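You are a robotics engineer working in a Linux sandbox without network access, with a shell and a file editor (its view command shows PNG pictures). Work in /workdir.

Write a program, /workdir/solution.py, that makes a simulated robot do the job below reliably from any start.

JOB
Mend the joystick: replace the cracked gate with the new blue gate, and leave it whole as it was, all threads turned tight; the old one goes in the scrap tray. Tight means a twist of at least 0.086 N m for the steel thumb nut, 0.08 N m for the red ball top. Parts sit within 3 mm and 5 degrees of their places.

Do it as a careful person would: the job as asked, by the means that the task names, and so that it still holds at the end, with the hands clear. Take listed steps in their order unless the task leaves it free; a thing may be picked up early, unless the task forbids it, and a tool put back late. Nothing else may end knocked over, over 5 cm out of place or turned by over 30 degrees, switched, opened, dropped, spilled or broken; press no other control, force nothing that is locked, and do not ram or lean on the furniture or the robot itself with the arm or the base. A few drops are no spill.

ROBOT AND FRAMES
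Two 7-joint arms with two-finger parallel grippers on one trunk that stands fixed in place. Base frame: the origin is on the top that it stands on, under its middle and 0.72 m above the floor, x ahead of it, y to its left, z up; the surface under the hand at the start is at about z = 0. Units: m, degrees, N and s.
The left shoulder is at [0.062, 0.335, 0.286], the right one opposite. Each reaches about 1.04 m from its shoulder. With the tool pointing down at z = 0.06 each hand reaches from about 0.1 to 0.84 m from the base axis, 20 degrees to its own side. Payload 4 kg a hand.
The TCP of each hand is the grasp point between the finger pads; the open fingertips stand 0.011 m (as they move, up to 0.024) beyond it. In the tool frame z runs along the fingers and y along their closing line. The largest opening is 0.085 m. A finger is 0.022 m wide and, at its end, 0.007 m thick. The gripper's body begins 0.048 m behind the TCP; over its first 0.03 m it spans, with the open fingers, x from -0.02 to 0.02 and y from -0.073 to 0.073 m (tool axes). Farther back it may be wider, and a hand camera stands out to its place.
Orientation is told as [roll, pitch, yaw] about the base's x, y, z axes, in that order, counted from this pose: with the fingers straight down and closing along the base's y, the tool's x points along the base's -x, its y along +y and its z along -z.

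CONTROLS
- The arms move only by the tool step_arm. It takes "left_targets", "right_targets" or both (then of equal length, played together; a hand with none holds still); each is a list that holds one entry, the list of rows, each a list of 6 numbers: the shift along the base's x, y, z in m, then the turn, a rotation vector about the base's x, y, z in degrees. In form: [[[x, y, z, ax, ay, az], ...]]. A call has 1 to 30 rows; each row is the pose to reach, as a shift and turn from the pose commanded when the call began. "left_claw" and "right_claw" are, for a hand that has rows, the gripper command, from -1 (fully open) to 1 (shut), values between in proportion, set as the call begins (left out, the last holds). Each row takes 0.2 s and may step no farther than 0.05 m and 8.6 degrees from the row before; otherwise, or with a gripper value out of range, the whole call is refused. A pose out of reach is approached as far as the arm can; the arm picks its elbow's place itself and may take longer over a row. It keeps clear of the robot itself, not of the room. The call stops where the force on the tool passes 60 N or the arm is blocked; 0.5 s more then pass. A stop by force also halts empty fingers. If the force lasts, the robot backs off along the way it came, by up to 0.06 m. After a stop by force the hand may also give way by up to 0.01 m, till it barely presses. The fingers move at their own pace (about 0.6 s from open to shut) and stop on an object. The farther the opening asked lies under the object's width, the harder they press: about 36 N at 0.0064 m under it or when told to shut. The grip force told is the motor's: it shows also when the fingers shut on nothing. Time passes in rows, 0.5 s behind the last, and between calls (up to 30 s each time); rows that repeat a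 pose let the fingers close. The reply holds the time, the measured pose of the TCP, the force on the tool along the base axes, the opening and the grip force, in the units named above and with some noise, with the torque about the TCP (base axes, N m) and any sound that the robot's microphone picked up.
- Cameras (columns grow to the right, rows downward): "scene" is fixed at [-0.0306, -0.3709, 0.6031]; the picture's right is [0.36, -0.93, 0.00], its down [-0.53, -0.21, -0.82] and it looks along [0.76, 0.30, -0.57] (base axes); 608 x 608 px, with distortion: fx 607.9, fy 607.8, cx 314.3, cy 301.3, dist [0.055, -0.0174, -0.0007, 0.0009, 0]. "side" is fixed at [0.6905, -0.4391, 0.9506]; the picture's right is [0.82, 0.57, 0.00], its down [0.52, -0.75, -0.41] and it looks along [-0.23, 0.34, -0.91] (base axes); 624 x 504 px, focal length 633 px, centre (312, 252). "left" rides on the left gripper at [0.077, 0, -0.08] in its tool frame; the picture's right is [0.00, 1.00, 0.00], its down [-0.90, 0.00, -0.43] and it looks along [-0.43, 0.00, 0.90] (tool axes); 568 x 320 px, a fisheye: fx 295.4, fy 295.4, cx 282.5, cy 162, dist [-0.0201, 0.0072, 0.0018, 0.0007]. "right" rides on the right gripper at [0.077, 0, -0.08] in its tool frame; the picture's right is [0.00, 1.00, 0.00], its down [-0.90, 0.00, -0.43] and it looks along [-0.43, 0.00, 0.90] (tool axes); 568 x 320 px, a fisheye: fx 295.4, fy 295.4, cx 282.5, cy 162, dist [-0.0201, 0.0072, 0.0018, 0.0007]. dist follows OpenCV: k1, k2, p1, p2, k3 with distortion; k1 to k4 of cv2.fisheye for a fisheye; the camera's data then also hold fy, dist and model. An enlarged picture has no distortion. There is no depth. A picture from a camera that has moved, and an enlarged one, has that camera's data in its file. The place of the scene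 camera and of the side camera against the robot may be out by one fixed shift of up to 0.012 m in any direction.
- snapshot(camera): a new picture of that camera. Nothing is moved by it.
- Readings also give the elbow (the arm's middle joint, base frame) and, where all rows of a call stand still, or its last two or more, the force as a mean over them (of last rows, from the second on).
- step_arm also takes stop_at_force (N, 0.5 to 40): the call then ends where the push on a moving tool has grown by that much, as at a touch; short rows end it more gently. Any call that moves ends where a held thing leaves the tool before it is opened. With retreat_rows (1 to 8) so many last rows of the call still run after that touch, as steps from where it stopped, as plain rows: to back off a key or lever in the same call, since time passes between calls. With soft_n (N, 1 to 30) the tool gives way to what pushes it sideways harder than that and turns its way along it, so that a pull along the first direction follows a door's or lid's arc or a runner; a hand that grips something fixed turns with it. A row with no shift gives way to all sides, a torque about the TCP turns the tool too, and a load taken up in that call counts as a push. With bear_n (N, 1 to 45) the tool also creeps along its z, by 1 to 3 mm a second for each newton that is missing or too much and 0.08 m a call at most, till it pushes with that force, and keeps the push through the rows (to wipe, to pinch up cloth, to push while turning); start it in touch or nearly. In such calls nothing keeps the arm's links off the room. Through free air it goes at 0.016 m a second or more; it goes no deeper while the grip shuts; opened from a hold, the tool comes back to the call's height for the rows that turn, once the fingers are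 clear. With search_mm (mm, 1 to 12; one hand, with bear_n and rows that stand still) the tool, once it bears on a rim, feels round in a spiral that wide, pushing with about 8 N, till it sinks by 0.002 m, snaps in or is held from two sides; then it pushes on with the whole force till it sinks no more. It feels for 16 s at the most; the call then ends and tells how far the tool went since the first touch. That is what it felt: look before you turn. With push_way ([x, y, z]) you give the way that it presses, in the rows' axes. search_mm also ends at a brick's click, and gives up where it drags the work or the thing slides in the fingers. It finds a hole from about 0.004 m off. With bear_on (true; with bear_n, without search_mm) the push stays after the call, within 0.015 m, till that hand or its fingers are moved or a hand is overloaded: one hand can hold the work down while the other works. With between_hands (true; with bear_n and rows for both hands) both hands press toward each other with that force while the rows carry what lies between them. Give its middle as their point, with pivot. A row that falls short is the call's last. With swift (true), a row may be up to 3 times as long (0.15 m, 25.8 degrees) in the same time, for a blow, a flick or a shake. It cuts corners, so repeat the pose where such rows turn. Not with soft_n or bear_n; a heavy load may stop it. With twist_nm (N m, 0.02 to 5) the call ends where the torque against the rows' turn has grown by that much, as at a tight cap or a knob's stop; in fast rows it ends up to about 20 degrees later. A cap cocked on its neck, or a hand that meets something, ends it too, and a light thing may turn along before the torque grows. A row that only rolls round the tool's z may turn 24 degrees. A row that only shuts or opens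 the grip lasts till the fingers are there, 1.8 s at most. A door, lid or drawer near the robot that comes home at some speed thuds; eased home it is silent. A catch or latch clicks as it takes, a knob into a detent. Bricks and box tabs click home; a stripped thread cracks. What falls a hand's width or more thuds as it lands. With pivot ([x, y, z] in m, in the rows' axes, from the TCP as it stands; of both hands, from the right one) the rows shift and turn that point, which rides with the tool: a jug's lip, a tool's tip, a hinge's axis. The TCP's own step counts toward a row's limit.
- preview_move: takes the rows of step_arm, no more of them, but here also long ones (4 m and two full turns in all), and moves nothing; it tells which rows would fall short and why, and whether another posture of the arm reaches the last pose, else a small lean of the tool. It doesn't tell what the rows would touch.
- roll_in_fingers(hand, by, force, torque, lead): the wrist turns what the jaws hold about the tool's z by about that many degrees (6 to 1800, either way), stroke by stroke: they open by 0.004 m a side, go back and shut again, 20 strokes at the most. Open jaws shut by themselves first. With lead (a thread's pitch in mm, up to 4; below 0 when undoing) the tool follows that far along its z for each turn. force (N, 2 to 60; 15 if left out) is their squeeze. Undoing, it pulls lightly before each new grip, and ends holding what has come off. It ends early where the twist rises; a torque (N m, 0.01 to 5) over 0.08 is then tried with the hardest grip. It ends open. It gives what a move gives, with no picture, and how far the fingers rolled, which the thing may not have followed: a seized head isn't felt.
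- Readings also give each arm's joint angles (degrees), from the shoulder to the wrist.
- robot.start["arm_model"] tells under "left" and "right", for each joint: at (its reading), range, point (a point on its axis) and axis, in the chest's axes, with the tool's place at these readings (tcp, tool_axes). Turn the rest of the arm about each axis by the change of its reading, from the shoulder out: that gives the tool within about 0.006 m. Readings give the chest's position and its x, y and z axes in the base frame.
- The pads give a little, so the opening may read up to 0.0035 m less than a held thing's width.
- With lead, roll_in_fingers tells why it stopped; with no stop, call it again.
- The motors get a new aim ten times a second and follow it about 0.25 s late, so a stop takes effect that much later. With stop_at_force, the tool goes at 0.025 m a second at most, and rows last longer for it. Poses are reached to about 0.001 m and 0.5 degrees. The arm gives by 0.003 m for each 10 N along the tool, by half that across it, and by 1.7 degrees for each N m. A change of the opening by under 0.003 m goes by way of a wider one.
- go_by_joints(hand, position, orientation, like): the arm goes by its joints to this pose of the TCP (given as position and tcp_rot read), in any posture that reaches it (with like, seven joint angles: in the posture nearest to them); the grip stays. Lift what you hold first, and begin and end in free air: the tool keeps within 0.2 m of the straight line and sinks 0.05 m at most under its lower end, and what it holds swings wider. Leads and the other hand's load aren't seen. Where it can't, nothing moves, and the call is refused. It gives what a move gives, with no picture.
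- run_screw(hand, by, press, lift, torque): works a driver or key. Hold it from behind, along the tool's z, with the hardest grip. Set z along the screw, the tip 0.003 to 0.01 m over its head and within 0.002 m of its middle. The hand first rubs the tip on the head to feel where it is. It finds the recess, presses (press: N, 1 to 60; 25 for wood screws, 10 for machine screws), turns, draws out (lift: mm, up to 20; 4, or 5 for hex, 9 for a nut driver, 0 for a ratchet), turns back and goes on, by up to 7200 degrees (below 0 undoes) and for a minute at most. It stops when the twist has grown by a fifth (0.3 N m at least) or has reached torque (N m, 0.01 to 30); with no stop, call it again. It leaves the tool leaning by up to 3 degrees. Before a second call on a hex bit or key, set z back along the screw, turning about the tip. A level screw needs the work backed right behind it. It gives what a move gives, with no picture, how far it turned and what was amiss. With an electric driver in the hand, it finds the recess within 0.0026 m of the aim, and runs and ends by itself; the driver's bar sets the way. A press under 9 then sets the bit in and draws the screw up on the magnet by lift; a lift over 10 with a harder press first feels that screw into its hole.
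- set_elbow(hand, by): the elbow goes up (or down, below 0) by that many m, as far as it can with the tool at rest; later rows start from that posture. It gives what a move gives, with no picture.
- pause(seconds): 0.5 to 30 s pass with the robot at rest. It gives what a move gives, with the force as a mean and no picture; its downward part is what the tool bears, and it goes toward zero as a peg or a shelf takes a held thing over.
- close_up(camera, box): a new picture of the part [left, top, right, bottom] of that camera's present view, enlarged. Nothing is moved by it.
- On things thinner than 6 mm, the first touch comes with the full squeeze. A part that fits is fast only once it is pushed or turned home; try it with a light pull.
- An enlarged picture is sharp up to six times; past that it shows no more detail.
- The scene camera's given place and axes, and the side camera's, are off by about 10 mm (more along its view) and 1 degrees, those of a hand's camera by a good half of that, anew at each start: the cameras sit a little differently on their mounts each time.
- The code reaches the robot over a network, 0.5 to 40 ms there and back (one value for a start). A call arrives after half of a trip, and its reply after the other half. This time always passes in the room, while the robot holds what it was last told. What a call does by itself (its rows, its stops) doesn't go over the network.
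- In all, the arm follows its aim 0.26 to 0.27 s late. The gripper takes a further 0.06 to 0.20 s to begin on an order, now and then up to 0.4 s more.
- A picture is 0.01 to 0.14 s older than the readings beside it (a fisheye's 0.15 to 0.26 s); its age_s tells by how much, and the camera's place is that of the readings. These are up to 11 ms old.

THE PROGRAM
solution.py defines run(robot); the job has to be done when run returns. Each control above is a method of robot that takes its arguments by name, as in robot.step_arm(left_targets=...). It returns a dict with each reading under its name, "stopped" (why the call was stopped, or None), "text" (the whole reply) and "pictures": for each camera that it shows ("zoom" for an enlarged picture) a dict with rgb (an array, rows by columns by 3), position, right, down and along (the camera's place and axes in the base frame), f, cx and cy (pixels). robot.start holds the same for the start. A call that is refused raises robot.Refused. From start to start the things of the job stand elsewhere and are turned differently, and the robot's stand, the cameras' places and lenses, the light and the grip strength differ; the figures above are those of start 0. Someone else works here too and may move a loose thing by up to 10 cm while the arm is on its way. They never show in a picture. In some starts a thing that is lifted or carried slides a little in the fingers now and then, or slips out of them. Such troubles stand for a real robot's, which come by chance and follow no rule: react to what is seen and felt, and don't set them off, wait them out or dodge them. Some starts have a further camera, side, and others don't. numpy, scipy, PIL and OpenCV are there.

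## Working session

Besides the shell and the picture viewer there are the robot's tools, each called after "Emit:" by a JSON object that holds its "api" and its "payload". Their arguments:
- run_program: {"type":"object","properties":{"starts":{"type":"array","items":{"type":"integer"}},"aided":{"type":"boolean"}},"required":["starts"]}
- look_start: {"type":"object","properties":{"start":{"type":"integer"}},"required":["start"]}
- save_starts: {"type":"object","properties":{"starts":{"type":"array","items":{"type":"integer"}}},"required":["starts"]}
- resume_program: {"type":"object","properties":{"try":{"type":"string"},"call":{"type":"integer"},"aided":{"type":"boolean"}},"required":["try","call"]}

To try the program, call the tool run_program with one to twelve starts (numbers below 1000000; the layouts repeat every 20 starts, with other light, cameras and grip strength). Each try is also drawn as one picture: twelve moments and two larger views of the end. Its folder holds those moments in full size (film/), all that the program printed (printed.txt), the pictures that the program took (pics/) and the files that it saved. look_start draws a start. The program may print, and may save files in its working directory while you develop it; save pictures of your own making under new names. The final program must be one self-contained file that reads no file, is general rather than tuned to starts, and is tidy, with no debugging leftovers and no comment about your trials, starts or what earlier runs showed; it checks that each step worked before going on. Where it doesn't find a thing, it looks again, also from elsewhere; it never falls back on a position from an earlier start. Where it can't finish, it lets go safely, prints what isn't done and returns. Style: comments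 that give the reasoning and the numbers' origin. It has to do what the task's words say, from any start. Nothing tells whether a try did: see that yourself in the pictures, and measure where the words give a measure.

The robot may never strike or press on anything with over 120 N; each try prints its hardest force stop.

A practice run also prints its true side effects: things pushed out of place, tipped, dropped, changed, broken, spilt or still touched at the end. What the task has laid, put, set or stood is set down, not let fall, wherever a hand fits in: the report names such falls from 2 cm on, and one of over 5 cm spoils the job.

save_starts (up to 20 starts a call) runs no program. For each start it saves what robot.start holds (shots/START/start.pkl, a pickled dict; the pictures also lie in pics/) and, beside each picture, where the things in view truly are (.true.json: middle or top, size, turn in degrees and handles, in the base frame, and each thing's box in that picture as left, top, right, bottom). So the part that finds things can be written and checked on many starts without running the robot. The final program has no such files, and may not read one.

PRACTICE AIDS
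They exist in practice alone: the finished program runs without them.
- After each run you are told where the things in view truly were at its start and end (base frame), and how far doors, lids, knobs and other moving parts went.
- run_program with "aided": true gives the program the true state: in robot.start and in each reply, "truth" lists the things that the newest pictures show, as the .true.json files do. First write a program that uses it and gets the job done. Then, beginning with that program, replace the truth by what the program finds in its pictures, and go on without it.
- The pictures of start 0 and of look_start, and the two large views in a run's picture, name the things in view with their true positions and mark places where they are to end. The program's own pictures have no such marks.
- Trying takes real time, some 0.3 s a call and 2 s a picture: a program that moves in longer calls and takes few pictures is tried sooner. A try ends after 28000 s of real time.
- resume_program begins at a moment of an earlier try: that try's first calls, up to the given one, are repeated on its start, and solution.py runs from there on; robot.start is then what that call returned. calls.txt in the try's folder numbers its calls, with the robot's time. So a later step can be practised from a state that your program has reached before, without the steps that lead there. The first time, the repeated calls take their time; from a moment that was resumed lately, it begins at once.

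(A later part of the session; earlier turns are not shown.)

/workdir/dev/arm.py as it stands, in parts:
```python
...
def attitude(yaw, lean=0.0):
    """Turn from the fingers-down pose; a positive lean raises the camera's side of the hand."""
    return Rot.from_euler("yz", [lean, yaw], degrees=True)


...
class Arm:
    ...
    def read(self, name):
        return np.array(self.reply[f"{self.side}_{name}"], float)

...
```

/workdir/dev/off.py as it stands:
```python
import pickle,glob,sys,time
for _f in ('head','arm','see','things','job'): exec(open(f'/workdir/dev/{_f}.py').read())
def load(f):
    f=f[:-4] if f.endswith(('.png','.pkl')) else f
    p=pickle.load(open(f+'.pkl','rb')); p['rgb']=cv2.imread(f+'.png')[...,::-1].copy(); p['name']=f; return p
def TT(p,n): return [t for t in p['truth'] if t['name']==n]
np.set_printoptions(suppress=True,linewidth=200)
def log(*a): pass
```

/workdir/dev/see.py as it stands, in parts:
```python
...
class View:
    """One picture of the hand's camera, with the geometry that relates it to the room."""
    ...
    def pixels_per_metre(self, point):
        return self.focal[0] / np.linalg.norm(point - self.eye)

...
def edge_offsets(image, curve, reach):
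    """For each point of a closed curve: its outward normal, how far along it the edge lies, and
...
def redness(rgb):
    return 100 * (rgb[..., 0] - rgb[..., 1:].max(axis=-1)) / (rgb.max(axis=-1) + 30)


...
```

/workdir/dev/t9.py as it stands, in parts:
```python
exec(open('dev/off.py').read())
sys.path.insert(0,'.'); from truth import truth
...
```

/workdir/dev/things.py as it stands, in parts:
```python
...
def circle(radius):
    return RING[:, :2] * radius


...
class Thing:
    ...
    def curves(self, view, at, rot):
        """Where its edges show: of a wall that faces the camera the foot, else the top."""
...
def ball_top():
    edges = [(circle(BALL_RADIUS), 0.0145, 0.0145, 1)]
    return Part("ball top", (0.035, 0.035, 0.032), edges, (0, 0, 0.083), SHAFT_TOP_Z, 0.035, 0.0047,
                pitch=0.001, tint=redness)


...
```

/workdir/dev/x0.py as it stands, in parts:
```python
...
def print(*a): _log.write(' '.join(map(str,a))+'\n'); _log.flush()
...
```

View /tmp/a.png

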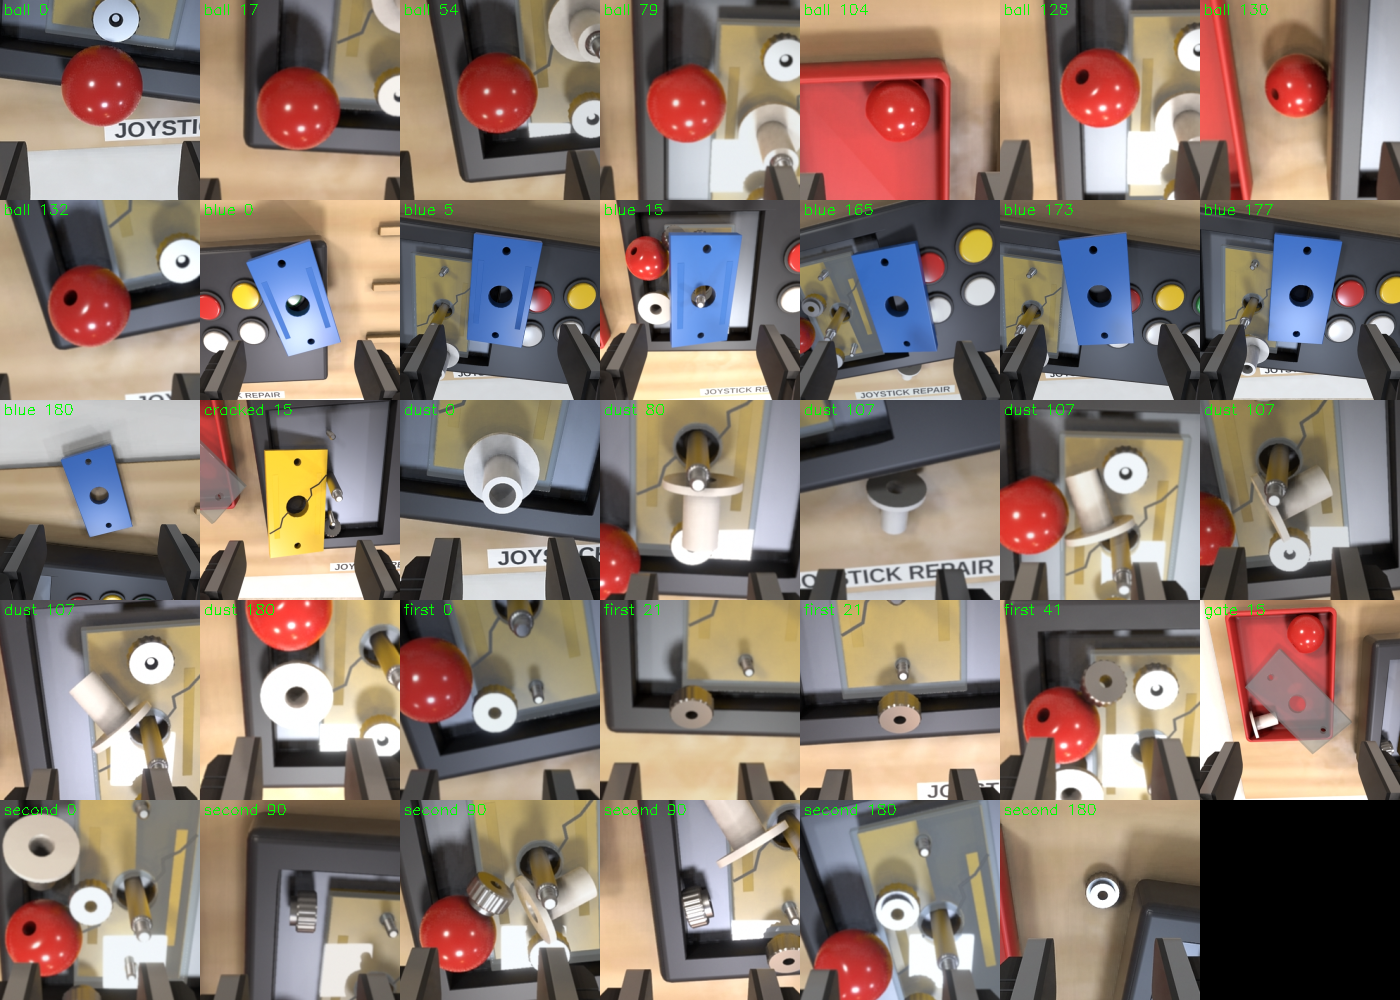

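```bash
cd /workdir; cat > dev/t10.py <<'E'
exec(open('dev/off.py').read())
b=ball_top(); tiles=[]
for f in ['runs/015_start125/p045_inspect_','runs/015_start125/p047_surveys_']:
    p=load(f); v=View(p,p['mount']); at=np.array([0.6108,-0.2798,0.007])
    c=b.curves(v,at,attitude(0))[0]
    n,o,s=edge_offsets(redness(v.rgb),c,4); print(np.round(o[::3],1),np.round(s[::3],0),v.pixels_per_metre(at))
    m=c.mean(0).astype(int); r=int(v.pixels_per_metre(at)*0.028)
    for im in (p['rgb'][...,::-1],cv2.cvtColor(np.clip(redness(v.rgb)*3,0,255).astype(np.uint8),cv2.COLOR_GRAY2BGR)):
        t=cv2.resize(im[m[1]-r:m[1]+r,m[0]-r:m[0]+r],(260,260),interpolation=cv2.INTER_CUBIC)
        for q in (c-m+r+0.5)*130/r: cv2.circle(t,tuple(q.astype(int)),1,(0,255,0),-1)
        tiles.append(t)
cv2.imwrite('/tmp/a.png',np.hstack(tiles))
E
python3 dev/t10.py; grep -h "^SEARCH ball" runs/01[45]*/log.txt | cut -c18-23 | tr '\n' ' '
```

```text
[-0.5 -0.2 -3.7 -1.1 -0.8 -1.1 -0.2 -0.7 -0.9 -1.1 -1.1 -1.7 -1.4 -1.2 -0.8 -0.6] [11.  8.  4.  5.  6.  5.  4.  8. 10. 10. 10.  9. 10. 10. 11. 10.] 2402.070878439416
[-1.  -1.  -1.  -0.8 -0.8 -0.5 -0.6 -0.4 -0.5 -0.7 -0.8 -0.8 -1.1 -1.  -0.9 -0.9] [13. 13. 12. 12. 11. 11. 11. 13. 13. 13. 15. 14. 15. 15. 13. 13.] 581.9570664423042
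(0.79, (0.65, (0.56, (0.69, (0.5,  (0.54, (0.12, (0.19, (0.23, ] (0.65, (0.58, (0.62, (0.71, (0.56, (0.9,  (0.56, (0.79, (0.6,  (0.69, 
```

View /tmp/a.png

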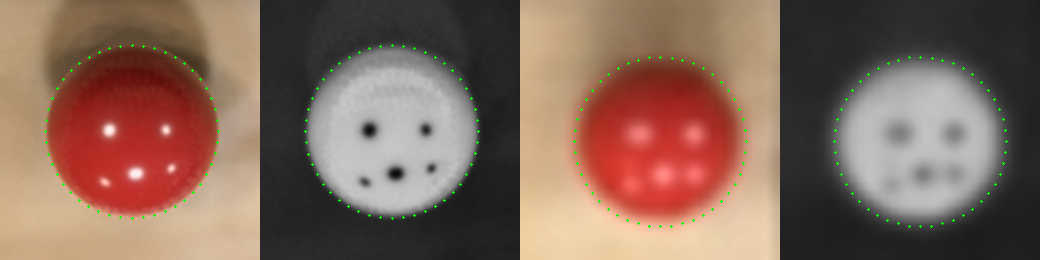

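```bash
cd /workdir && ls dev && wc -l dev/*.py && cat dev/mk.sh && cat dev/head.py dev/dbg.py dev/arm.py
```

```text
arm.py
dbg.py
e1.py
e2.py
e3.py
e4.py
head.py
job.py
job_v1.py
l1.py
lg.sh
mk.sh
off.py
see.py
slides.py
t1.py
t10.py
t2.py
t3.py
t4.py
t5.py
t6.py
t7.py
t8.py
t9.py
things.py
v0.py
x0.py
   177 dev/arm.py
    22 dev/dbg.py
    13 dev/e1.py
   190 dev/e2.py
   240 dev/e3.py
    42 dev/e4.py
    58 dev/head.py
   653 dev/job.py
   653 dev/job_v1.py
    18 dev/l1.py
     8 dev/off.py
   210 dev/see.py
    18 dev/slides.py
    66 dev/t1.py
    12 dev/t10.py
    16 dev/t2.py
    34 dev/t3.py
    12 dev/t4.py
    23 dev/t5.py
     9 dev/t6.py
    18 dev/t7.py
    12 dev/t8.py
    17 dev/t9.py
   197 dev/things.py
    26 dev/v0.py
    65 dev/x0.py
  2809 total
cd /workdir; cat dev/head.py dev/dbg.py dev/arm.py dev/see.py dev/things.py dev/job.py > solution.py; python3 -m pyflakes solution.py 2>/dev/null; python3 -c "import ast;ast.parse(open('solution.py').read())"
"""Mend the joystick: take the stack apart, scrap the cracked gate, and rebuild it on the blue one.

The right arm does all of it, since the left one doesn't reach the shaft. Everything is found
with that hand's camera, whose mounting error is first measured on the joystick's own buttons.
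Lengths are in metres and angles in degrees.
"""

import itertools

import cv2
import numpy as np
from scipy.ndimage import gaussian_filter, gaussian_filter1d, maximum_filter
from scipy.optimize import least_squares
from scipy.spatial.transform import Rotation as Rot

# The robot, from its data sheet and its arm model.
FULL_OPENING = 0.0853
SHOULDER = np.array([0.06, -0.33, 0.286])
WRIST_BEHIND_TCP, WRIST_REACH = 0.3095, 0.726  # at that reach the elbow is still a little bent
CAMERA_AT, CAMERA_ALONG = np.array([0.077, 0, -0.08]), np.array([-0.43, 0, 0.903])

# The kit's dimensions. Heights count from the table top. The case's frame has its origin on the
# shaft, x towards the buttons and y along the studs; the board's has x along its length.
BOARD_Z, RAIL_Z, TRAY_FLOOR_Z, WELL_Z, CASE_Z = 0.007, 0.015, 0.0135, 0.037, 0.05
STUD_TOP_Z, SHAFT_TOP_Z = 0.064, 0.092
BUTTON_Z, BUTTON_RADIUS = 0.056, 0.013
BUTTONS = np.array([[x / 1000, y / 1000, BUTTON_Z] for x, y in
                    [(88, 26), (127, 35), (166, 35), (88, -14), (127, -5), (166, -5)]])
BUTTON_COLOURS = [(0.9, 0.1, 0.1), (0.9, 0.7, 0.1), (0.1, 0.6, 0.2)] + [(1, 1, 1)] * 3
STUDS = np.array([[0, -0.04], [0, 0.04]])
BALL_CENTRE_Z, BALL_RADIUS = 0.0975, 0.0175
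NUT_TOP_Z, BORE_RADIUS = 0.065, 0.00285
THREAD_TURNS = 6  # from first bite to seat, for the nuts and the ball alike

# At this height of the TCP, fingertips and load pass 15 mm or more over the stack.
TRAVEL_Z = 0.155

# Parts of the hand camera's picture that are enlarged: its middle, the free place to the left of
# a held plate, and the space between the fingers.
MIDDLE, BESIDE_LOAD, FINGERS = [164, 40, 404, 280], [23, 40, 263, 280], [164, 80, 404, 320]


class Unfinished(Exception):
    """A step did not work."""


def wrap(angle, period=360.0):
    return (angle + period / 2) % period - period / 2


def unit(vector):
    return vector / max(np.linalg.norm(vector), 1e-12)


def up(height):
    return np.array([0.0, 0.0, height])


import pickle as _pickle, time as _time
_log=open('log.txt','w'); _n=[0]
def log(*a): _log.write(' '.join(map(str,a))+'\n'); _log.flush()
def _extra(r):
    return ' | '.join(l for l in r['text'].split('\n') if not l.startswith(('t:','left_','right_','chest','right joints allow','left joints allow'))).replace('(right hand): the force on the tool changed by as much as was asked','FORCE').replace("; the commanded pose now lies on the row's line, as far along as the tool got",'')
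_truth={}
def trace(a,rows,width,options):
    r=a.reply; h=a.side
    o={k:v for k,v in options.items() if 'claw' not in k} if isinstance(options,dict) else options
    m='' if rows is None else f"{len(rows)}x{np.round(rows[-1,:3]*1000,1).tolist()}{'/%.0f'%np.linalg.norm(rows[-1,3:]) if rows[-1,3:].any() else ''}"
    log(f"""  t={r['t']:.1f} {m} {'' if width is None else 'w%.1f'%(width*1000)} {o or ''} -> {np.round(a.position*1000,1).tolist()} {r[h+'_tcp_rot']} F={r.get(h+'_mean force',r[h+'_force'])} Tz={r[h+'_ft_torque'][2]} o={r[h+'_opening']*1000:.1f} g={r[h+'_finger_force']} j7={a.read("joint angles")[6]}""",_extra(r))
    seen={}
    for t in r.get('truth',[]):
        if 'centre' not in t or 'shirt' in t['name']: continue
        k=t['name']; seen[k]=seen.get(k,0)+1; k+=str(seen[k]); v=(t['centre'],t.get('yaw'),t.get('tilt'))
        if _truth.get(k)!=v: log('        true',k,*v); _truth[k]=v
def keep(job,reply,box):
    import inspect as _i
    _n[0]+=1; n='p%03d_%s_%s'%(_n[0],_i.stack()[2].function,job.held.name.split()[0] if job.held else '')
    p=dict(reply['pictures']['right' if box is None else 'zoom']); cv2.imwrite(n+'.png',p.pop('rgb')[...,::-1]); arm=job.arm
    p.update(tcp=arm.position,rot=arm.read('tcp_rot'),truth=reply.get('truth'),opening=arm.opening,mount=job.mount,case=job.case,held=job.held and job.held.name,grasp=job.grasp)
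    _pickle.dump(p,open(n+'.pkl','wb')); log('  pic',n)
# --------------------------------------------------------------------------- the arm

def attitude(yaw, lean=0.0):
    """Turn from the fingers-down pose; a positive lean raises the camera's side of the hand."""
    return Rot.from_euler("yz", [lean, yaw], degrees=True)


def tool_axes(rot):
    return rot.as_matrix() @ np.diag([-1.0, 1.0, -1.0])


def tip_length(width):
    """How far the fingertips stand beyond the TCP: 11 mm when open, 24 mm when shut.

    In between they swing on links of 57.5 mm that start 37 mm out of line."""
    return 0.011 + np.sqrt(0.0575 ** 2 - (0.037 - (FULL_OPENING - width) / 2) ** 2) - 0.044


def tcp_for_tips(point, yaw, lean, width):
    """The TCP's place that puts the fingertips at a point; of leaning ones, their low corner."""
    return point - tool_axes(attitude(yaw, lean)) @ [-0.011 if lean else 0, 0, tip_length(width)]


def tcp_for_view(point, yaw, lean):
    """The TCP's place at travel height from which a point is in the middle of the picture."""
    axes = tool_axes(attitude(yaw, lean))
    eye, along = axes @ CAMERA_AT, axes @ CAMERA_ALONG
    return point - eye - along * (point[2] - TRAVEL_Z - eye[2]) / along[2]


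def within_reach(tcp, yaw, lean):
    wrist = tcp - WRIST_BEHIND_TCP * tool_axes(attitude(yaw, lean))[:, 2]
    return np.linalg.norm(wrist - SHOULDER, axis=-1) < WRIST_REACH


def outward_yaw(point):
    """The yaw that turns the camera away from the shoulder. Joint 7 is then in mid range."""
    return np.degrees(np.arctan2(point[1] - SHOULDER[1], point[0] - SHOULDER[0])) - 180


def wrist_yaw(yaw, point):
    """The same direction, told within the one turn that joint 7 has at that point."""
    return outward_yaw(point) + wrap(yaw - outward_yaw(point))


class Arm:
    """Absolute moves for one arm. Rows count from the commanded pose, so that is tracked here.

    The yaw is kept unwrapped, because joint 7 has ends and the short way round may be barred."""

    def __init__(self, robot, side):
        self.robot, self.side = robot, side
        self.reply = robot.start
        self.yaw, self.lean = self.read("tcp_rot")[2], 0.0
        self.load = None  # the width of what the fingers hold
        self.adopt_measured()

    def read(self, name):
        return np.array(self.reply[f"{self.side}_{name}"], float)

    @property
    def position(self):
        return self.read("position")

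    @property
    def rot(self):
        return Rot.from_euler("xyz", self.read("tcp_rot"), degrees=True)

    @property
    def opening(self):
        return float(self.read("opening"))

    def adopt_measured(self):
        self.aim, self.aim_rot, self.landings = self.position, self.rot, 1
        self.yaw += wrap(self.read("tcp_rot")[2] - self.yaw)

    def note_landing(self):
        """In free air a move ends about 0.6 mm from its aim, anew each time. So the mean of the
        landings since the last contact tells where the commanded pose really is."""
        self.landings = min(self.landings + 1, 12)
        self.aim = self.aim + (self.position - self.aim) / self.landings

    def check_load(self):
        # The pads give by up to 3.5 mm; fingers that are further shut have lost their load.
        if self.load and self.opening < self.load - 0.004:
            self.load = None
            raise Unfinished("it slipped out of the fingers")

    def play(self, rows, width=None, **options):
        """One step_arm call; True if it ran to its last row."""
        rows = np.array(rows, float)
        if width is not None:
            options[f"{self.side}_claw"] = float(np.clip(1 - 2 * width / FULL_OPENING, -1, 1))
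            self.load = None
        self.reply = self.robot.step_arm(**{f"{self.side}_targets": [rows.tolist()]}, **options)
        trace(self, rows, width, options)  #DEV
        whole = not self.reply["stopped"] and "out of reach" not in self.reply["text"]
        shift, turn = rows[-1, :3], rows[-1, 3:]
        if whole:
            self.aim = self.aim + shift
            self.aim_rot = Rot.from_rotvec(turn, degrees=True) * self.aim_rot
        elif "on the row's line" in self.reply["text"] and not turn.any():
            self.aim = self.aim + unit(shift) * (unit(shift) @ (self.position - self.aim))
            self.landings = 0
        else:
            self.adopt_measured()
        if "bear_n" in options:
            self.aim[2], self.landings = self.position[2], 0
        self.check_load()
        return whole

    def move(self, to, yaw=None, lean=None, width=None, step=0.04, rest=0, **options):
        """Straight to a pose; without yaw and lean the hand keeps its attitude. With stop_at_force
        it returns False at a touch; any other move that ends early is a failure."""
        to, turning = np.array(to, float), yaw is not None
        begin = np.array([self.yaw, self.lean])
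        end = np.array([yaw, lean]) if turning else begin
        origin, offset = self.aim, attitude(*begin).inv() * self.aim_rot
        # 7.5 degrees a row leave room under the limit of 8.6 for righting a small tilt.
        count = int(np.ceil(max(1, np.linalg.norm(to - origin) / step, np.abs(end - begin).sum() / 7.5,
                                np.degrees(offset.magnitude()) * turning)))
        for shares in np.array_split(np.arange(1, count + 1) / count, np.ceil(count / 26)):
            rows = []
            for s in shares:
                rot = attitude(*(begin + s * (end - begin))) * offset ** (1 - s)
                turn = (rot * self.aim_rot.inv()).as_rotvec(degrees=True) if turning else np.zeros(3)
                rows.append([*(origin + s * (to - origin) - self.aim), *turn])
            self.yaw, self.lean = begin + shares[-1] * (end - begin)
            if not self.play(rows + rows[-1:] * rest, width, **options):
                self.lean = self.read("tcp_rot")[1] if turning else self.lean
                if "stop_at_force" in options:
                    return False
                raise Unfinished(f"the arm stopped short ({self.reply['stopped'] or 'out of reach'})")
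        return True

    def feel_to(self, to, force=4, step=0.005):
        """Slowly to a place; False where something is touched on the way. The forces stay under
        the 5 N or so at which the case begins to slide."""
        return self.move(to, step=step, stop_at_force=force)

    def roll(self, degrees, pace=23.0, **options):
        """Turn about the fingers' axis, clockwise from above if positive; returns the angle made."""
        begin, count = self.yaw, max(1, int(np.ceil(abs(degrees) / pace)))
        for steps in np.array_split(np.full(count, degrees / count), np.ceil(count / 30)):
            axis, yaw, wrist = tool_axes(self.aim_rot)[:, 2], self.yaw, self.read("joint angles")[6]
            self.yaw -= steps.sum()
            whole = False
            try:
                whole = self.play([[0, 0, 0, *(axis * angle)] for angle in steps.cumsum()], **options)
            finally:
                if not whole:
                    # Joint 7 tells roughly how far the hand got, the tool's yaw then exactly.
                    rough = yaw + self.read("joint angles")[6] - wrist
                    self.yaw = rough + wrap(self.read("tcp_rot")[2] - rough)
            if not whole:
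                break
        return begin - self.yaw

    def fingers(self, width):
        self.play([np.zeros(6)], width)

    def wait(self):
        self.reply = self.robot.pause(seconds=0.5)
        self.check_load()

    def by_joints(self, position, yaw, lean):
        """To a pose in the elbow-up posture, with joint 7 where the unwrapped yaw puts it."""
        outward = outward_yaw(position)
        self.reply = self.robot.go_by_joints(
            hand=self.side, position=position.tolist(),
            orientation=attitude(yaw, lean).as_euler("xyz", degrees=True).tolist(),
            like=[outward + 180, 35.0, 0.0, 65.0, 0.0, 80.0, yaw - outward])
        trace(self, None, None, "joints")  #DEV
        self.yaw, self.lean = yaw, lean
        self.adopt_measured()
```

```bash
cd /workdir && cat dev/see.py
```

```text
# --------------------------------------------------------------------------- pictures

class View:
    """One picture of the hand's camera, with the geometry that relates it to the room."""

    def __init__(self, picture, mount):
        self.picture = picture
        self.rgb = picture["rgb"].astype(np.float32)
        self.focal = np.array([picture["f"], picture.get("fy", picture["f"])])
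        self.middle = np.array([picture["cx"], picture["cy"]])
        self.fisheye = picture["dist"] if picture.get("model") == "fisheye" else None
        u, _, vt = np.linalg.svd(np.column_stack([picture[k] for k in ("right", "down", "along")]))
        self.given_axes = u @ vt
        self.remount(mount)

    def remount(self, mount):
        """Correct the given camera pose by a shift and a turn, both in the camera's own axes."""
        self.eye = self.picture["position"] + self.given_axes @ mount[:3]
        self.axes = self.given_axes @ Rot.from_rotvec(mount[3:]).as_matrix()

    def project(self, points):
        q = (np.asarray(points) - self.eye) @ self.axes
        if self.fisheye is None:
            return q[..., :2] / q[..., 2:] * self.focal + self.middle
        radius = np.hypot(q[..., 0], q[..., 1]) + 1e-12
        angle = np.arctan2(radius, q[..., 2])
        bent = angle * np.polyval([*self.fisheye[::-1], 1], angle ** 2)
        return q[..., :2] * (bent / radius)[..., None] * self.focal + self.middle

    def sample(self, points):
        """The colours seen at a grid of points; black outside the picture."""
        pixels = self.project(points).astype(np.float32)
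        return cv2.remap(self.rgb, pixels[..., 0], pixels[..., 1], cv2.INTER_LINEAR)

    def pixels_per_metre(self, point):
        return self.focal[0] / np.linalg.norm(point - self.eye)

    def ball_outline(self, centre, radius):
        """The circle on a sphere along which the lines of sight graze it."""
        sight = centre - self.eye
        share = radius / np.linalg.norm(sight)
        across = unit(np.cross(self.axes[:, 1], sight))
        ring = np.outer(RING[:, 0], across) + np.outer(RING[:, 1], np.cross(across, unit(sight)))
        return centre - sight * share ** 2 + radius * np.sqrt(1 - share ** 2) * ring


RING = np.array([[np.cos(a), np.sin(a), 0] for a in np.linspace(0, 2 * np.pi, 48, endpoint=False)])


def place(pose, points):
    """Points given in the frame of a level pose (x, y, yaw), in the base frame."""
    return attitude(pose[2]).apply(points) + [pose[0], pose[1], 0]


def local(pose, points):
    """The other way round: the x and the y of points in the frame of a level pose."""
    spun = ((points[..., :2] - pose[:2]) @ [1, 1j]) * np.exp(-1j * np.radians(pose[2]))
    return np.array([spun.real, spun.imag])


def grid(centre, half, z, cell):
    """Points on a level plane: x grows with the column, y with the row."""
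    xs, ys = (c + np.arange(-h, h + cell / 2, cell) for c, h in zip(centre, half))
    return np.stack([*np.meshgrid(xs, ys), np.full((len(ys), len(xs)), z)], axis=-1)


def edge_offsets(image, curve, reach):
    """For each point of a closed curve: its outward normal, how far along it the edge lies, and
    how steep that is. A plain image must fall outwards; a colour image may change any way."""
    tangents = np.roll(curve, -1, axis=0) - np.roll(curve, 1, axis=0)
    normals = tangents[:, ::-1] * [1, -1] / np.linalg.norm(tangents, axis=1, keepdims=True)
    normals *= np.sign(np.sum((curve - curve.mean(axis=0)) * normals))
    steps = np.arange(-reach - 3, reach + 3.01, 0.25)
    probes = (curve[:, None] + normals[:, None] * steps[:, None]).astype(np.float32)
    profiles = cv2.remap(image, probes[..., 0], probes[..., 1], cv2.INTER_LINEAR,
                         borderMode=cv2.BORDER_REPLICATE)
    slopes = gaussian_filter1d(profiles, 3, order=1, axis=1)[:, 11:-11] * 4
    slopes = -slopes if slopes.ndim == 2 else np.linalg.norm(slopes, axis=2)
    rows, best = np.arange(len(curve)), slopes[:, 1:-1].argmax(axis=1) + 1
    before, peak, after = (slopes[rows, best + i] for i in (-1, 0, 1))
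    vertex = np.clip((before - after) / np.minimum(before - 2 * peak + after, -1e-9), -2, 2) / 8
    inside = ((curve > 2) & (curve < np.array(image.shape[1::-1]) - 3)).all(axis=1)
    return normals, steps[11:-11][best] + vertex, peak * inside


def fit_outline(draw, guess, spread, reaches, close=0.6):
    """Fit parameters so that the curves which draw() returns, as (image, pixels), lie on edges.

    Spread is how far each parameter is expected to be off, reaches are the search widths in
    pixels, round by round. Returns the parameters and the share of points that agree."""
    guess, spread = np.array(guess, float), np.array(spread, float)
    x = guess.copy()
    for reach in reaches:
        curves = draw(x)
        found = [edge_offsets(image, curve, reach) for image, curve in curves]
        normals, offsets, steep = (np.concatenate(column) for column in zip(*found))
        pixels = np.concatenate([curve for _, curve in curves])
        moved = [np.concatenate([curve for _, curve in draw(x + nudge / 100)])
                 for nudge in np.diag(spread)]
        slope = np.column_stack([((m - pixels) * normals).sum(axis=1) * 100 for m in moved])
        seen = steep > max(1.0, 0.15 * np.percentile(steep, 75))  # grain alone gives about 1
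        weights = seen.astype(float)
        for _ in range(8):
            weighted = slope.T * weights
            step = np.linalg.solve(weighted @ slope + 0.25 * np.eye(len(x)),
                                   weighted @ offsets + 0.25 * (guess - x) / spread)
            misses = np.abs(offsets - slope @ step)
            scale = max(0.15, 1.5 * np.median(misses[seen])) if seen.any() else 1.0
            weights = seen / (1 + (misses / scale) ** 2)
        x += step * spread
    return x, float(np.mean(seen & (misses < close)))


def find_disc(view, image, outline, reaches):
    """The pixel at the middle of a round mark near this outline, or None if it isn't clear."""
    curve = view.project(outline)
    middle = view.project(outline.mean(axis=0))
    x, share = fit_outline(lambda x: [(image, middle + x[:2] + (curve - middle) * x[2])],
                           [0, 0, 1], [5, 5, 0.2], reaches)
    return middle + x[:2] if share > 0.8 and abs(x[2] - 1) < 0.2 else None


# Tints are in per cent of the brightness, so that shade doesn't move an edge. The 30 keeps the
# grain in black places from counting as colour.

def redness(rgb):
    return 100 * (rgb[..., 0] - rgb[..., 1:].max(axis=-1)) / (rgb.max(axis=-1) + 30)


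def blueness(rgb):
    return 100 * (rgb[..., 2] - rgb[..., 0]) / (rgb.max(axis=-1) + 30)


def yellowness(rgb):
    return 100 * (rgb[..., :2].min(axis=-1) - rgb[..., 2]) / (rgb.max(axis=-1) + 30)


def best_match(image, stamp, turns):
    """Where and how turned a stamp fits a level image best: score, column, row, turn."""
    size = len(stamp)
    padded = cv2.copyMakeBorder(image, *[size // 2] * 4, cv2.BORDER_REPLICATE)
    best = (-1.0, 0, 0, 0.0)
    for turn in turns:
        spin = cv2.getRotationMatrix2D((size // 2, size // 2), -turn, 1)
        scores = cv2.matchTemplate(padded, cv2.warpAffine(stamp, spin, (size, size)),
                                   cv2.TM_CCOEFF_NORMED)
        _, score, _, (column, row) = cv2.minMaxLoc(scores)
        best = max(best, (score, column, row, float(turn)))
    return best


# --------------------------------------------------------------------------- the case

def spot_case(view, around, half):
    """A rough pose of the case from the pattern of its six buttons, or None."""
    cell, middle = 0.002, BUTTONS.mean(axis=0) * [1, 1, 0]
    marks = grid(middle, (0.064, 0.064), BUTTON_Z, cell)
    stamp = np.zeros(marks.shape, np.float32)
    for button, colour in zip(BUTTONS, BUTTON_COLOURS):
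        stamp[np.linalg.norm(marks - button, axis=-1) < BUTTON_RADIUS] = colour
    points = grid(around, half, BUTTON_Z, cell)
    # Only what stands out of its surroundings is kept, so that the pale board doesn't count.
    image = cv2.morphologyEx(view.sample(points), cv2.MORPH_TOPHAT, np.ones((19, 19), np.uint8))
    score, column, row, turn = best_match(image, stamp, range(-180, 180, 4))
    if score < 0.5:
        return None
    return np.array([*(points[row, column] - attitude(turn).apply(middle))[:2], turn])


def see_buttons(view, pose, reach):
    """Pairs of a button's place on the case and the pixel where it is seen."""
    bright, pairs = view.rgb.max(axis=2), []
    for button in BUTTONS:
        outline = place(pose, button + BUTTON_RADIUS * RING)
        wide = reach * view.pixels_per_metre(outline[0])
        pixel = find_disc(view, bright, outline, [max(wide, 2), max(wide / 2, 2), 1.5])
        if pixel is not None:
            pairs.append((button, pixel))
    return pairs


def see_stack(view, pose):
    """The same for the ball and the nuts' bores, which tie the buttons to the shaft."""
    ball = np.array([0, 0, BALL_CENTRE_Z])
    marks = [(ball, redness(view.rgb), view.ball_outline(place(pose, ball), BALL_RADIUS), 4)]
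    for stud in STUDS:
        bore = np.array([*stud, NUT_TOP_Z])
        marks.append((bore, -view.rgb.max(axis=2), place(pose, bore + BORE_RADIUS * RING), 2))
    pairs = [(point, find_disc(view, image, outline, [reach, 1.5]))
             for point, image, outline, reach in marks]
    return [(point, pixel) for point, pixel in pairs if pixel is not None]


def adjust(sightings, pose, mount, free_mount):
    """Bundle adjustment of the case's pose, and of the camera's mount if that is free, over
    (view, pairs). Returns pose, mount and the typical miss in pixels."""
    def misses(x):
        errors = []
        for view, pairs in sightings:
            view.remount(x[3:] if free_mount else mount)
            points, pixels = map(np.array, zip(*pairs))
            errors.append((view.project(place(x[:3], points)) - pixels).ravel())
        return np.concatenate(errors)

    guess = np.concatenate([pose, mount if free_mount else []])
    scale = np.array([0.001, 0.001, 0.5] + [0.001] * 3 + [0.005] * 3)[:len(guess)]
    x = least_squares(misses, guess, loss="soft_l1", f_scale=0.2, x_scale=scale).x
    return x[:3], x[3:] if free_mount else mount, float(np.percentile(np.abs(misses(x)), 80))
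```

```bash
cd /workdir && cat dev/things.py
```

```text
# --------------------------------------------------------------------------- loose things

def circle(radius):
    return RING[:, :2] * radius


def oblong(width, length, corner=0.002):
    """Points along a rectangle's sides, short of its rounded corners; anticlockwise as a circle's."""
    corners = np.array([[-1, -1], [1, -1], [1, 1], [-1, 1]]) * [width / 2, length / 2]
    return np.concatenate([np.linspace(a + unit(b - a) * corner, b - unit(b - a) * corner, 24)
                           for a, b in zip(corners, np.roll(corners, -1, axis=0))])


def outward(outline):
    tangents = np.roll(outline, -1, axis=0) - np.roll(outline, 1, axis=0)
    return tangents[:, ::-1] * [1, -1] / np.linalg.norm(tangents, axis=1, keepdims=True)


class Thing:
    """Something that lies about. Its origin is the middle of its underside.

    Each edge is (outline, low, high, side): a wall between two heights, facing out (1) or into
    a hole (-1). A thing with a tint is seen by that colour, and must show it. It counts as found
    where the share `needs` of its edges is seen; the rest may be hidden, or lost in shadow."""

    def __init__(self, name, size, edges=(), tint=None, needs=0.55):
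        self.name, self.size, self.edges = name, np.array(size), edges
        self.tint, self.needs = tint, needs
        self.round = bool(size[0] == size[1])
        self.at, self.yaw = None, 0.0

    def lay(self, at, yaw):
        self.at, self.yaw = np.array(at, float), yaw
        return self

    @property
    def pose(self):
        return np.array([*self.at[:2], self.yaw])

    def distance(self, points):
        """How far points are from it, seen from above; below 0 within it."""
        x, y = np.abs(local(self.pose, points))
        if self.round:
            return np.hypot(x, y) - self.size[0] / 2
        return np.maximum(x - self.size[0] / 2, y - self.size[1] / 2)

    def curves(self, view, at, rot):
        """Where its edges show: of a wall that faces the camera the foot, else the top."""
        if self.name == "ball top":
            centre = at + rot.apply([0, 0, self.edges[0][2]])
            return [view.project(view.ball_outline(centre, BALL_RADIUS))]
        eye, curves = rot.inv().apply(view.eye - at)[:2], []
        for outline, low, high, side in self.edges:
            facing = side * np.sum((eye - outline) * outward(outline), axis=1) > 0
            points = np.column_stack([outline, np.where(facing, low, high)])
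            curves.append(view.project(at + rot.apply(points)))
        return curves

    def fit(self, view, posed, guesses, spread, reach):
        """Fit its edges, from the guess that lies best on the picture's; posed(x) gives its place
        and turn for the parameters x. Returns these and the share of the edges that agree."""
        images = [view.rgb if self.tint is None else side * self.tint(view.rgb)
                  for *_, side in self.edges]
        scale = view.pixels_per_metre(posed(guesses[0])[0])

        def draw(x):
            return list(zip(images, self.curves(view, *posed(x))))

        def support(x):
            steep = np.concatenate([edge_offsets(*curve, 1)[2] for curve in draw(x)]).clip(0)
            return np.mean(steep / (steep + 4))

        # The machined parts match their outlines to 0.4 mm; the tray and the board have soft edges.
        close = max(0.7, scale * (0.0004 if isinstance(self, Part) else 0.0015))
        return fit_outline(draw, max(guesses, key=support), spread,
                           [max(reach * scale * share, 1.5) for share in (1, 0.7, 0.4, 0.2)], close)

    def has_its_colour(self, view, at, yaw):
        if self.tint is None:
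            return True
        points = at + attitude(yaw).apply(np.insert(0.85 * self.edges[0][0], 2, self.size[2] / 2, axis=1))
        return np.median(self.tint(view.sample(points[None]))) > 35

    def candidates(self, view, around, half, z, count):
        """Level poses at a height where the directions of the picture's edges best match its own."""
        cell = float(np.clip(self.size[1] / 60, 0.001, 0.004))
        points = grid(around, half, z + self.edges[0][2], cell)
        image = view.sample(points)
        image = image if self.tint is None else self.tint(image)[..., None]
        gy, gx = np.gradient(gaussian_filter(image, (0.8, 0.8, 0)), axis=(0, 1))
        # Doubled angles ignore which side is brighter; weak edges count less, strong ones alike.
        field = ((gx + 1j * gy) ** 2).sum(axis=2) / ((gx ** 2 + gy ** 2).sum(axis=2) + 4.0 ** 2)
        outlines = [edge[0] for edge in self.edges if edge[2] == self.edges[0][2]]
        marks = np.concatenate(outlines) @ [1, 1j] / cell
        normals = np.concatenate([outward(outline) for outline in outlines]) @ [1, 1j]
        radius = int(np.abs(marks).max()) + 2
        turns, scores = [0] if self.round else np.arange(-90, 90, 2.0), []
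        for turn in turns:
            spin = np.exp(1j * np.radians(turn))
            stamp = np.zeros((2 * radius + 1,) * 2, complex)
            spots = np.round(marks * spin) + radius * (1 + 1j)
            np.add.at(stamp, (spots.imag.astype(int), spots.real.astype(int)), (normals * spin) ** 2)
            scores.append(sum(cv2.filter2D(part(field).astype(np.float32), -1, part(stamp),
                                           borderType=cv2.BORDER_CONSTANT)
                              for part in (np.real, np.imag)) / len(marks))
        best, turn_at = np.max(scores, axis=0), np.argmax(scores, axis=0)
        peaks = np.argwhere((best == maximum_filter(best, 9)) & (best > 0.15))
        peaks = sorted(map(tuple, peaks), key=lambda peak: -best[peak])[:count]
        return [(points[peak], turns[turn_at[peak]]) for peak in peaks]

    def search(self, view, around, half, levels, floor):
        """Where it may lie in this picture, the likeliest first: (share, place, yaw) each.

        It is sought at each of the levels; floor(point) tells how high it would really rest."""
        def posed(x):
            return x[:3], attitude(x[3]) * Rot.from_rotvec([*x[4:], 0], degrees=True)

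        found, reach = [], float(np.clip(self.size[1] / 25, 0.0015, 0.006))
        for level in levels:
            for point, yaw in self.candidates(view, around, half, level, 5):
                z, sight = floor(point), point - view.eye
                guess = np.array([*(point + sight * (z - level) / sight[2])[:2], z, yaw, 0, 0])
                x, share = self.fit(view, posed, [guess], [reach, reach, 2e-5, 3, 0.01, 0.01], reach)
                if share < self.needs and not self.round:
                    # It may lie aslant, across a rail or the board's edge.
                    x, share = self.fit(view, posed, [guess], [reach, reach, 0.002, 3, 2, 2], reach)
                    share -= 0.05
                if self.has_its_colour(view, x[:3], x[3]):
                    found.append((share, x[:3], x[3]))
        return sorted(found, key=lambda sighting: -sighting[0])


class Part(Thing):
    """A part of the stack. Its seat is in the case's frame, and its entry is the height of the
    tip that it must go over. It is gripped where it has the given width, with the fingertips
    `hold` over its underside: as deep as what it rests on allows."""

    def __init__(self, name, size, edges, seat, entry, width, hold, pitch=0.0, **looks):
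        super().__init__(name, size, edges, **looks)
        self.seat, self.entry, self.pitch = np.array(seat), entry, pitch
        self.width, self.hold = width, hold
        self.on_stack = True

    @property
    def drop_height(self):
        """How high its underside is when it has slid on as far as it goes without turning."""
        return self.seat[2] + THREAD_TURNS * self.pitch


def finger_room(part):
    """The floor space of a part with the open fingers round it, up to the case's height."""
    return np.array([part.width + 0.044, max(part.size[1], 0.04)])


def plate(name, size, hole, seat_z, hold, tint=None):
    # The bevel takes 0.2 mm off each side. Only in the clear plate do the stud holes show well.
    edges = [(oblong(size[0] - 0.0004, size[1] - 0.0004), 0, size[2], 1), (circle(hole), 0, size[2], -1)]
    if tint is None:
        edges += [(circle(0.0033)[::2] + stud, 0, size[2], -1) for stud in STUDS]
    return Part(name, size, edges, (0, 0, seat_z), STUD_TOP_Z, size[0], hold, tint=tint)


def gate(name, tint):
    return plate(name, (0.054, 0.1, 0.01), 0.0105, WELL_Z, 0.0018, tint)


def gate_cover():
    return plate("gate cover", (0.058, 0.106, 0.006), 0.0097, 0.047, 0.001)


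def thumb_nut(name, stud):
    edges = [(circle(0.00925), 0.012, 0.012, 1), (circle(BORE_RADIUS), 0.012, 0.012, -1)]
    return Part(name, (0.02, 0.02, 0.012), edges, (*stud, 0.053), STUD_TOP_Z, 0.02, 0.0026,
                pitch=0.0008, needs=0.8)


def dust_sleeve():
    edges = [(circle(0.0075), 0.028, 0.028, 1), (circle(0.005), 0.028, 0.028, -1),
             (circle(0.016), 0, 0.002, 1)]
    return Part("dust sleeve", (0.032, 0.032, 0.028), edges, (0, 0, 0.053), SHAFT_TOP_Z, 0.0155, 0.0105)


def ball_top():
    edges = [(circle(BALL_RADIUS), 0.0145, 0.0145, 1)]
    return Part("ball top", (0.035, 0.035, 0.032), edges, (0, 0, 0.083), SHAFT_TOP_Z, 0.035, 0.0047,
                pitch=0.001, tint=redness)


def scrap_tray():
    return Thing("scrap tray", (0.1, 0.14, 0.025), [(oblong(0.098, 0.137, 0.01), 0.005, 0.025, 1)],
                 tint=redness, needs=0.7)


def repair_board():
    return Thing("board", (0.6, 0.3, BOARD_Z), [(oblong(0.6, 0.3, 0.01), 0, BOARD_Z, 1)], needs=0.68)
```

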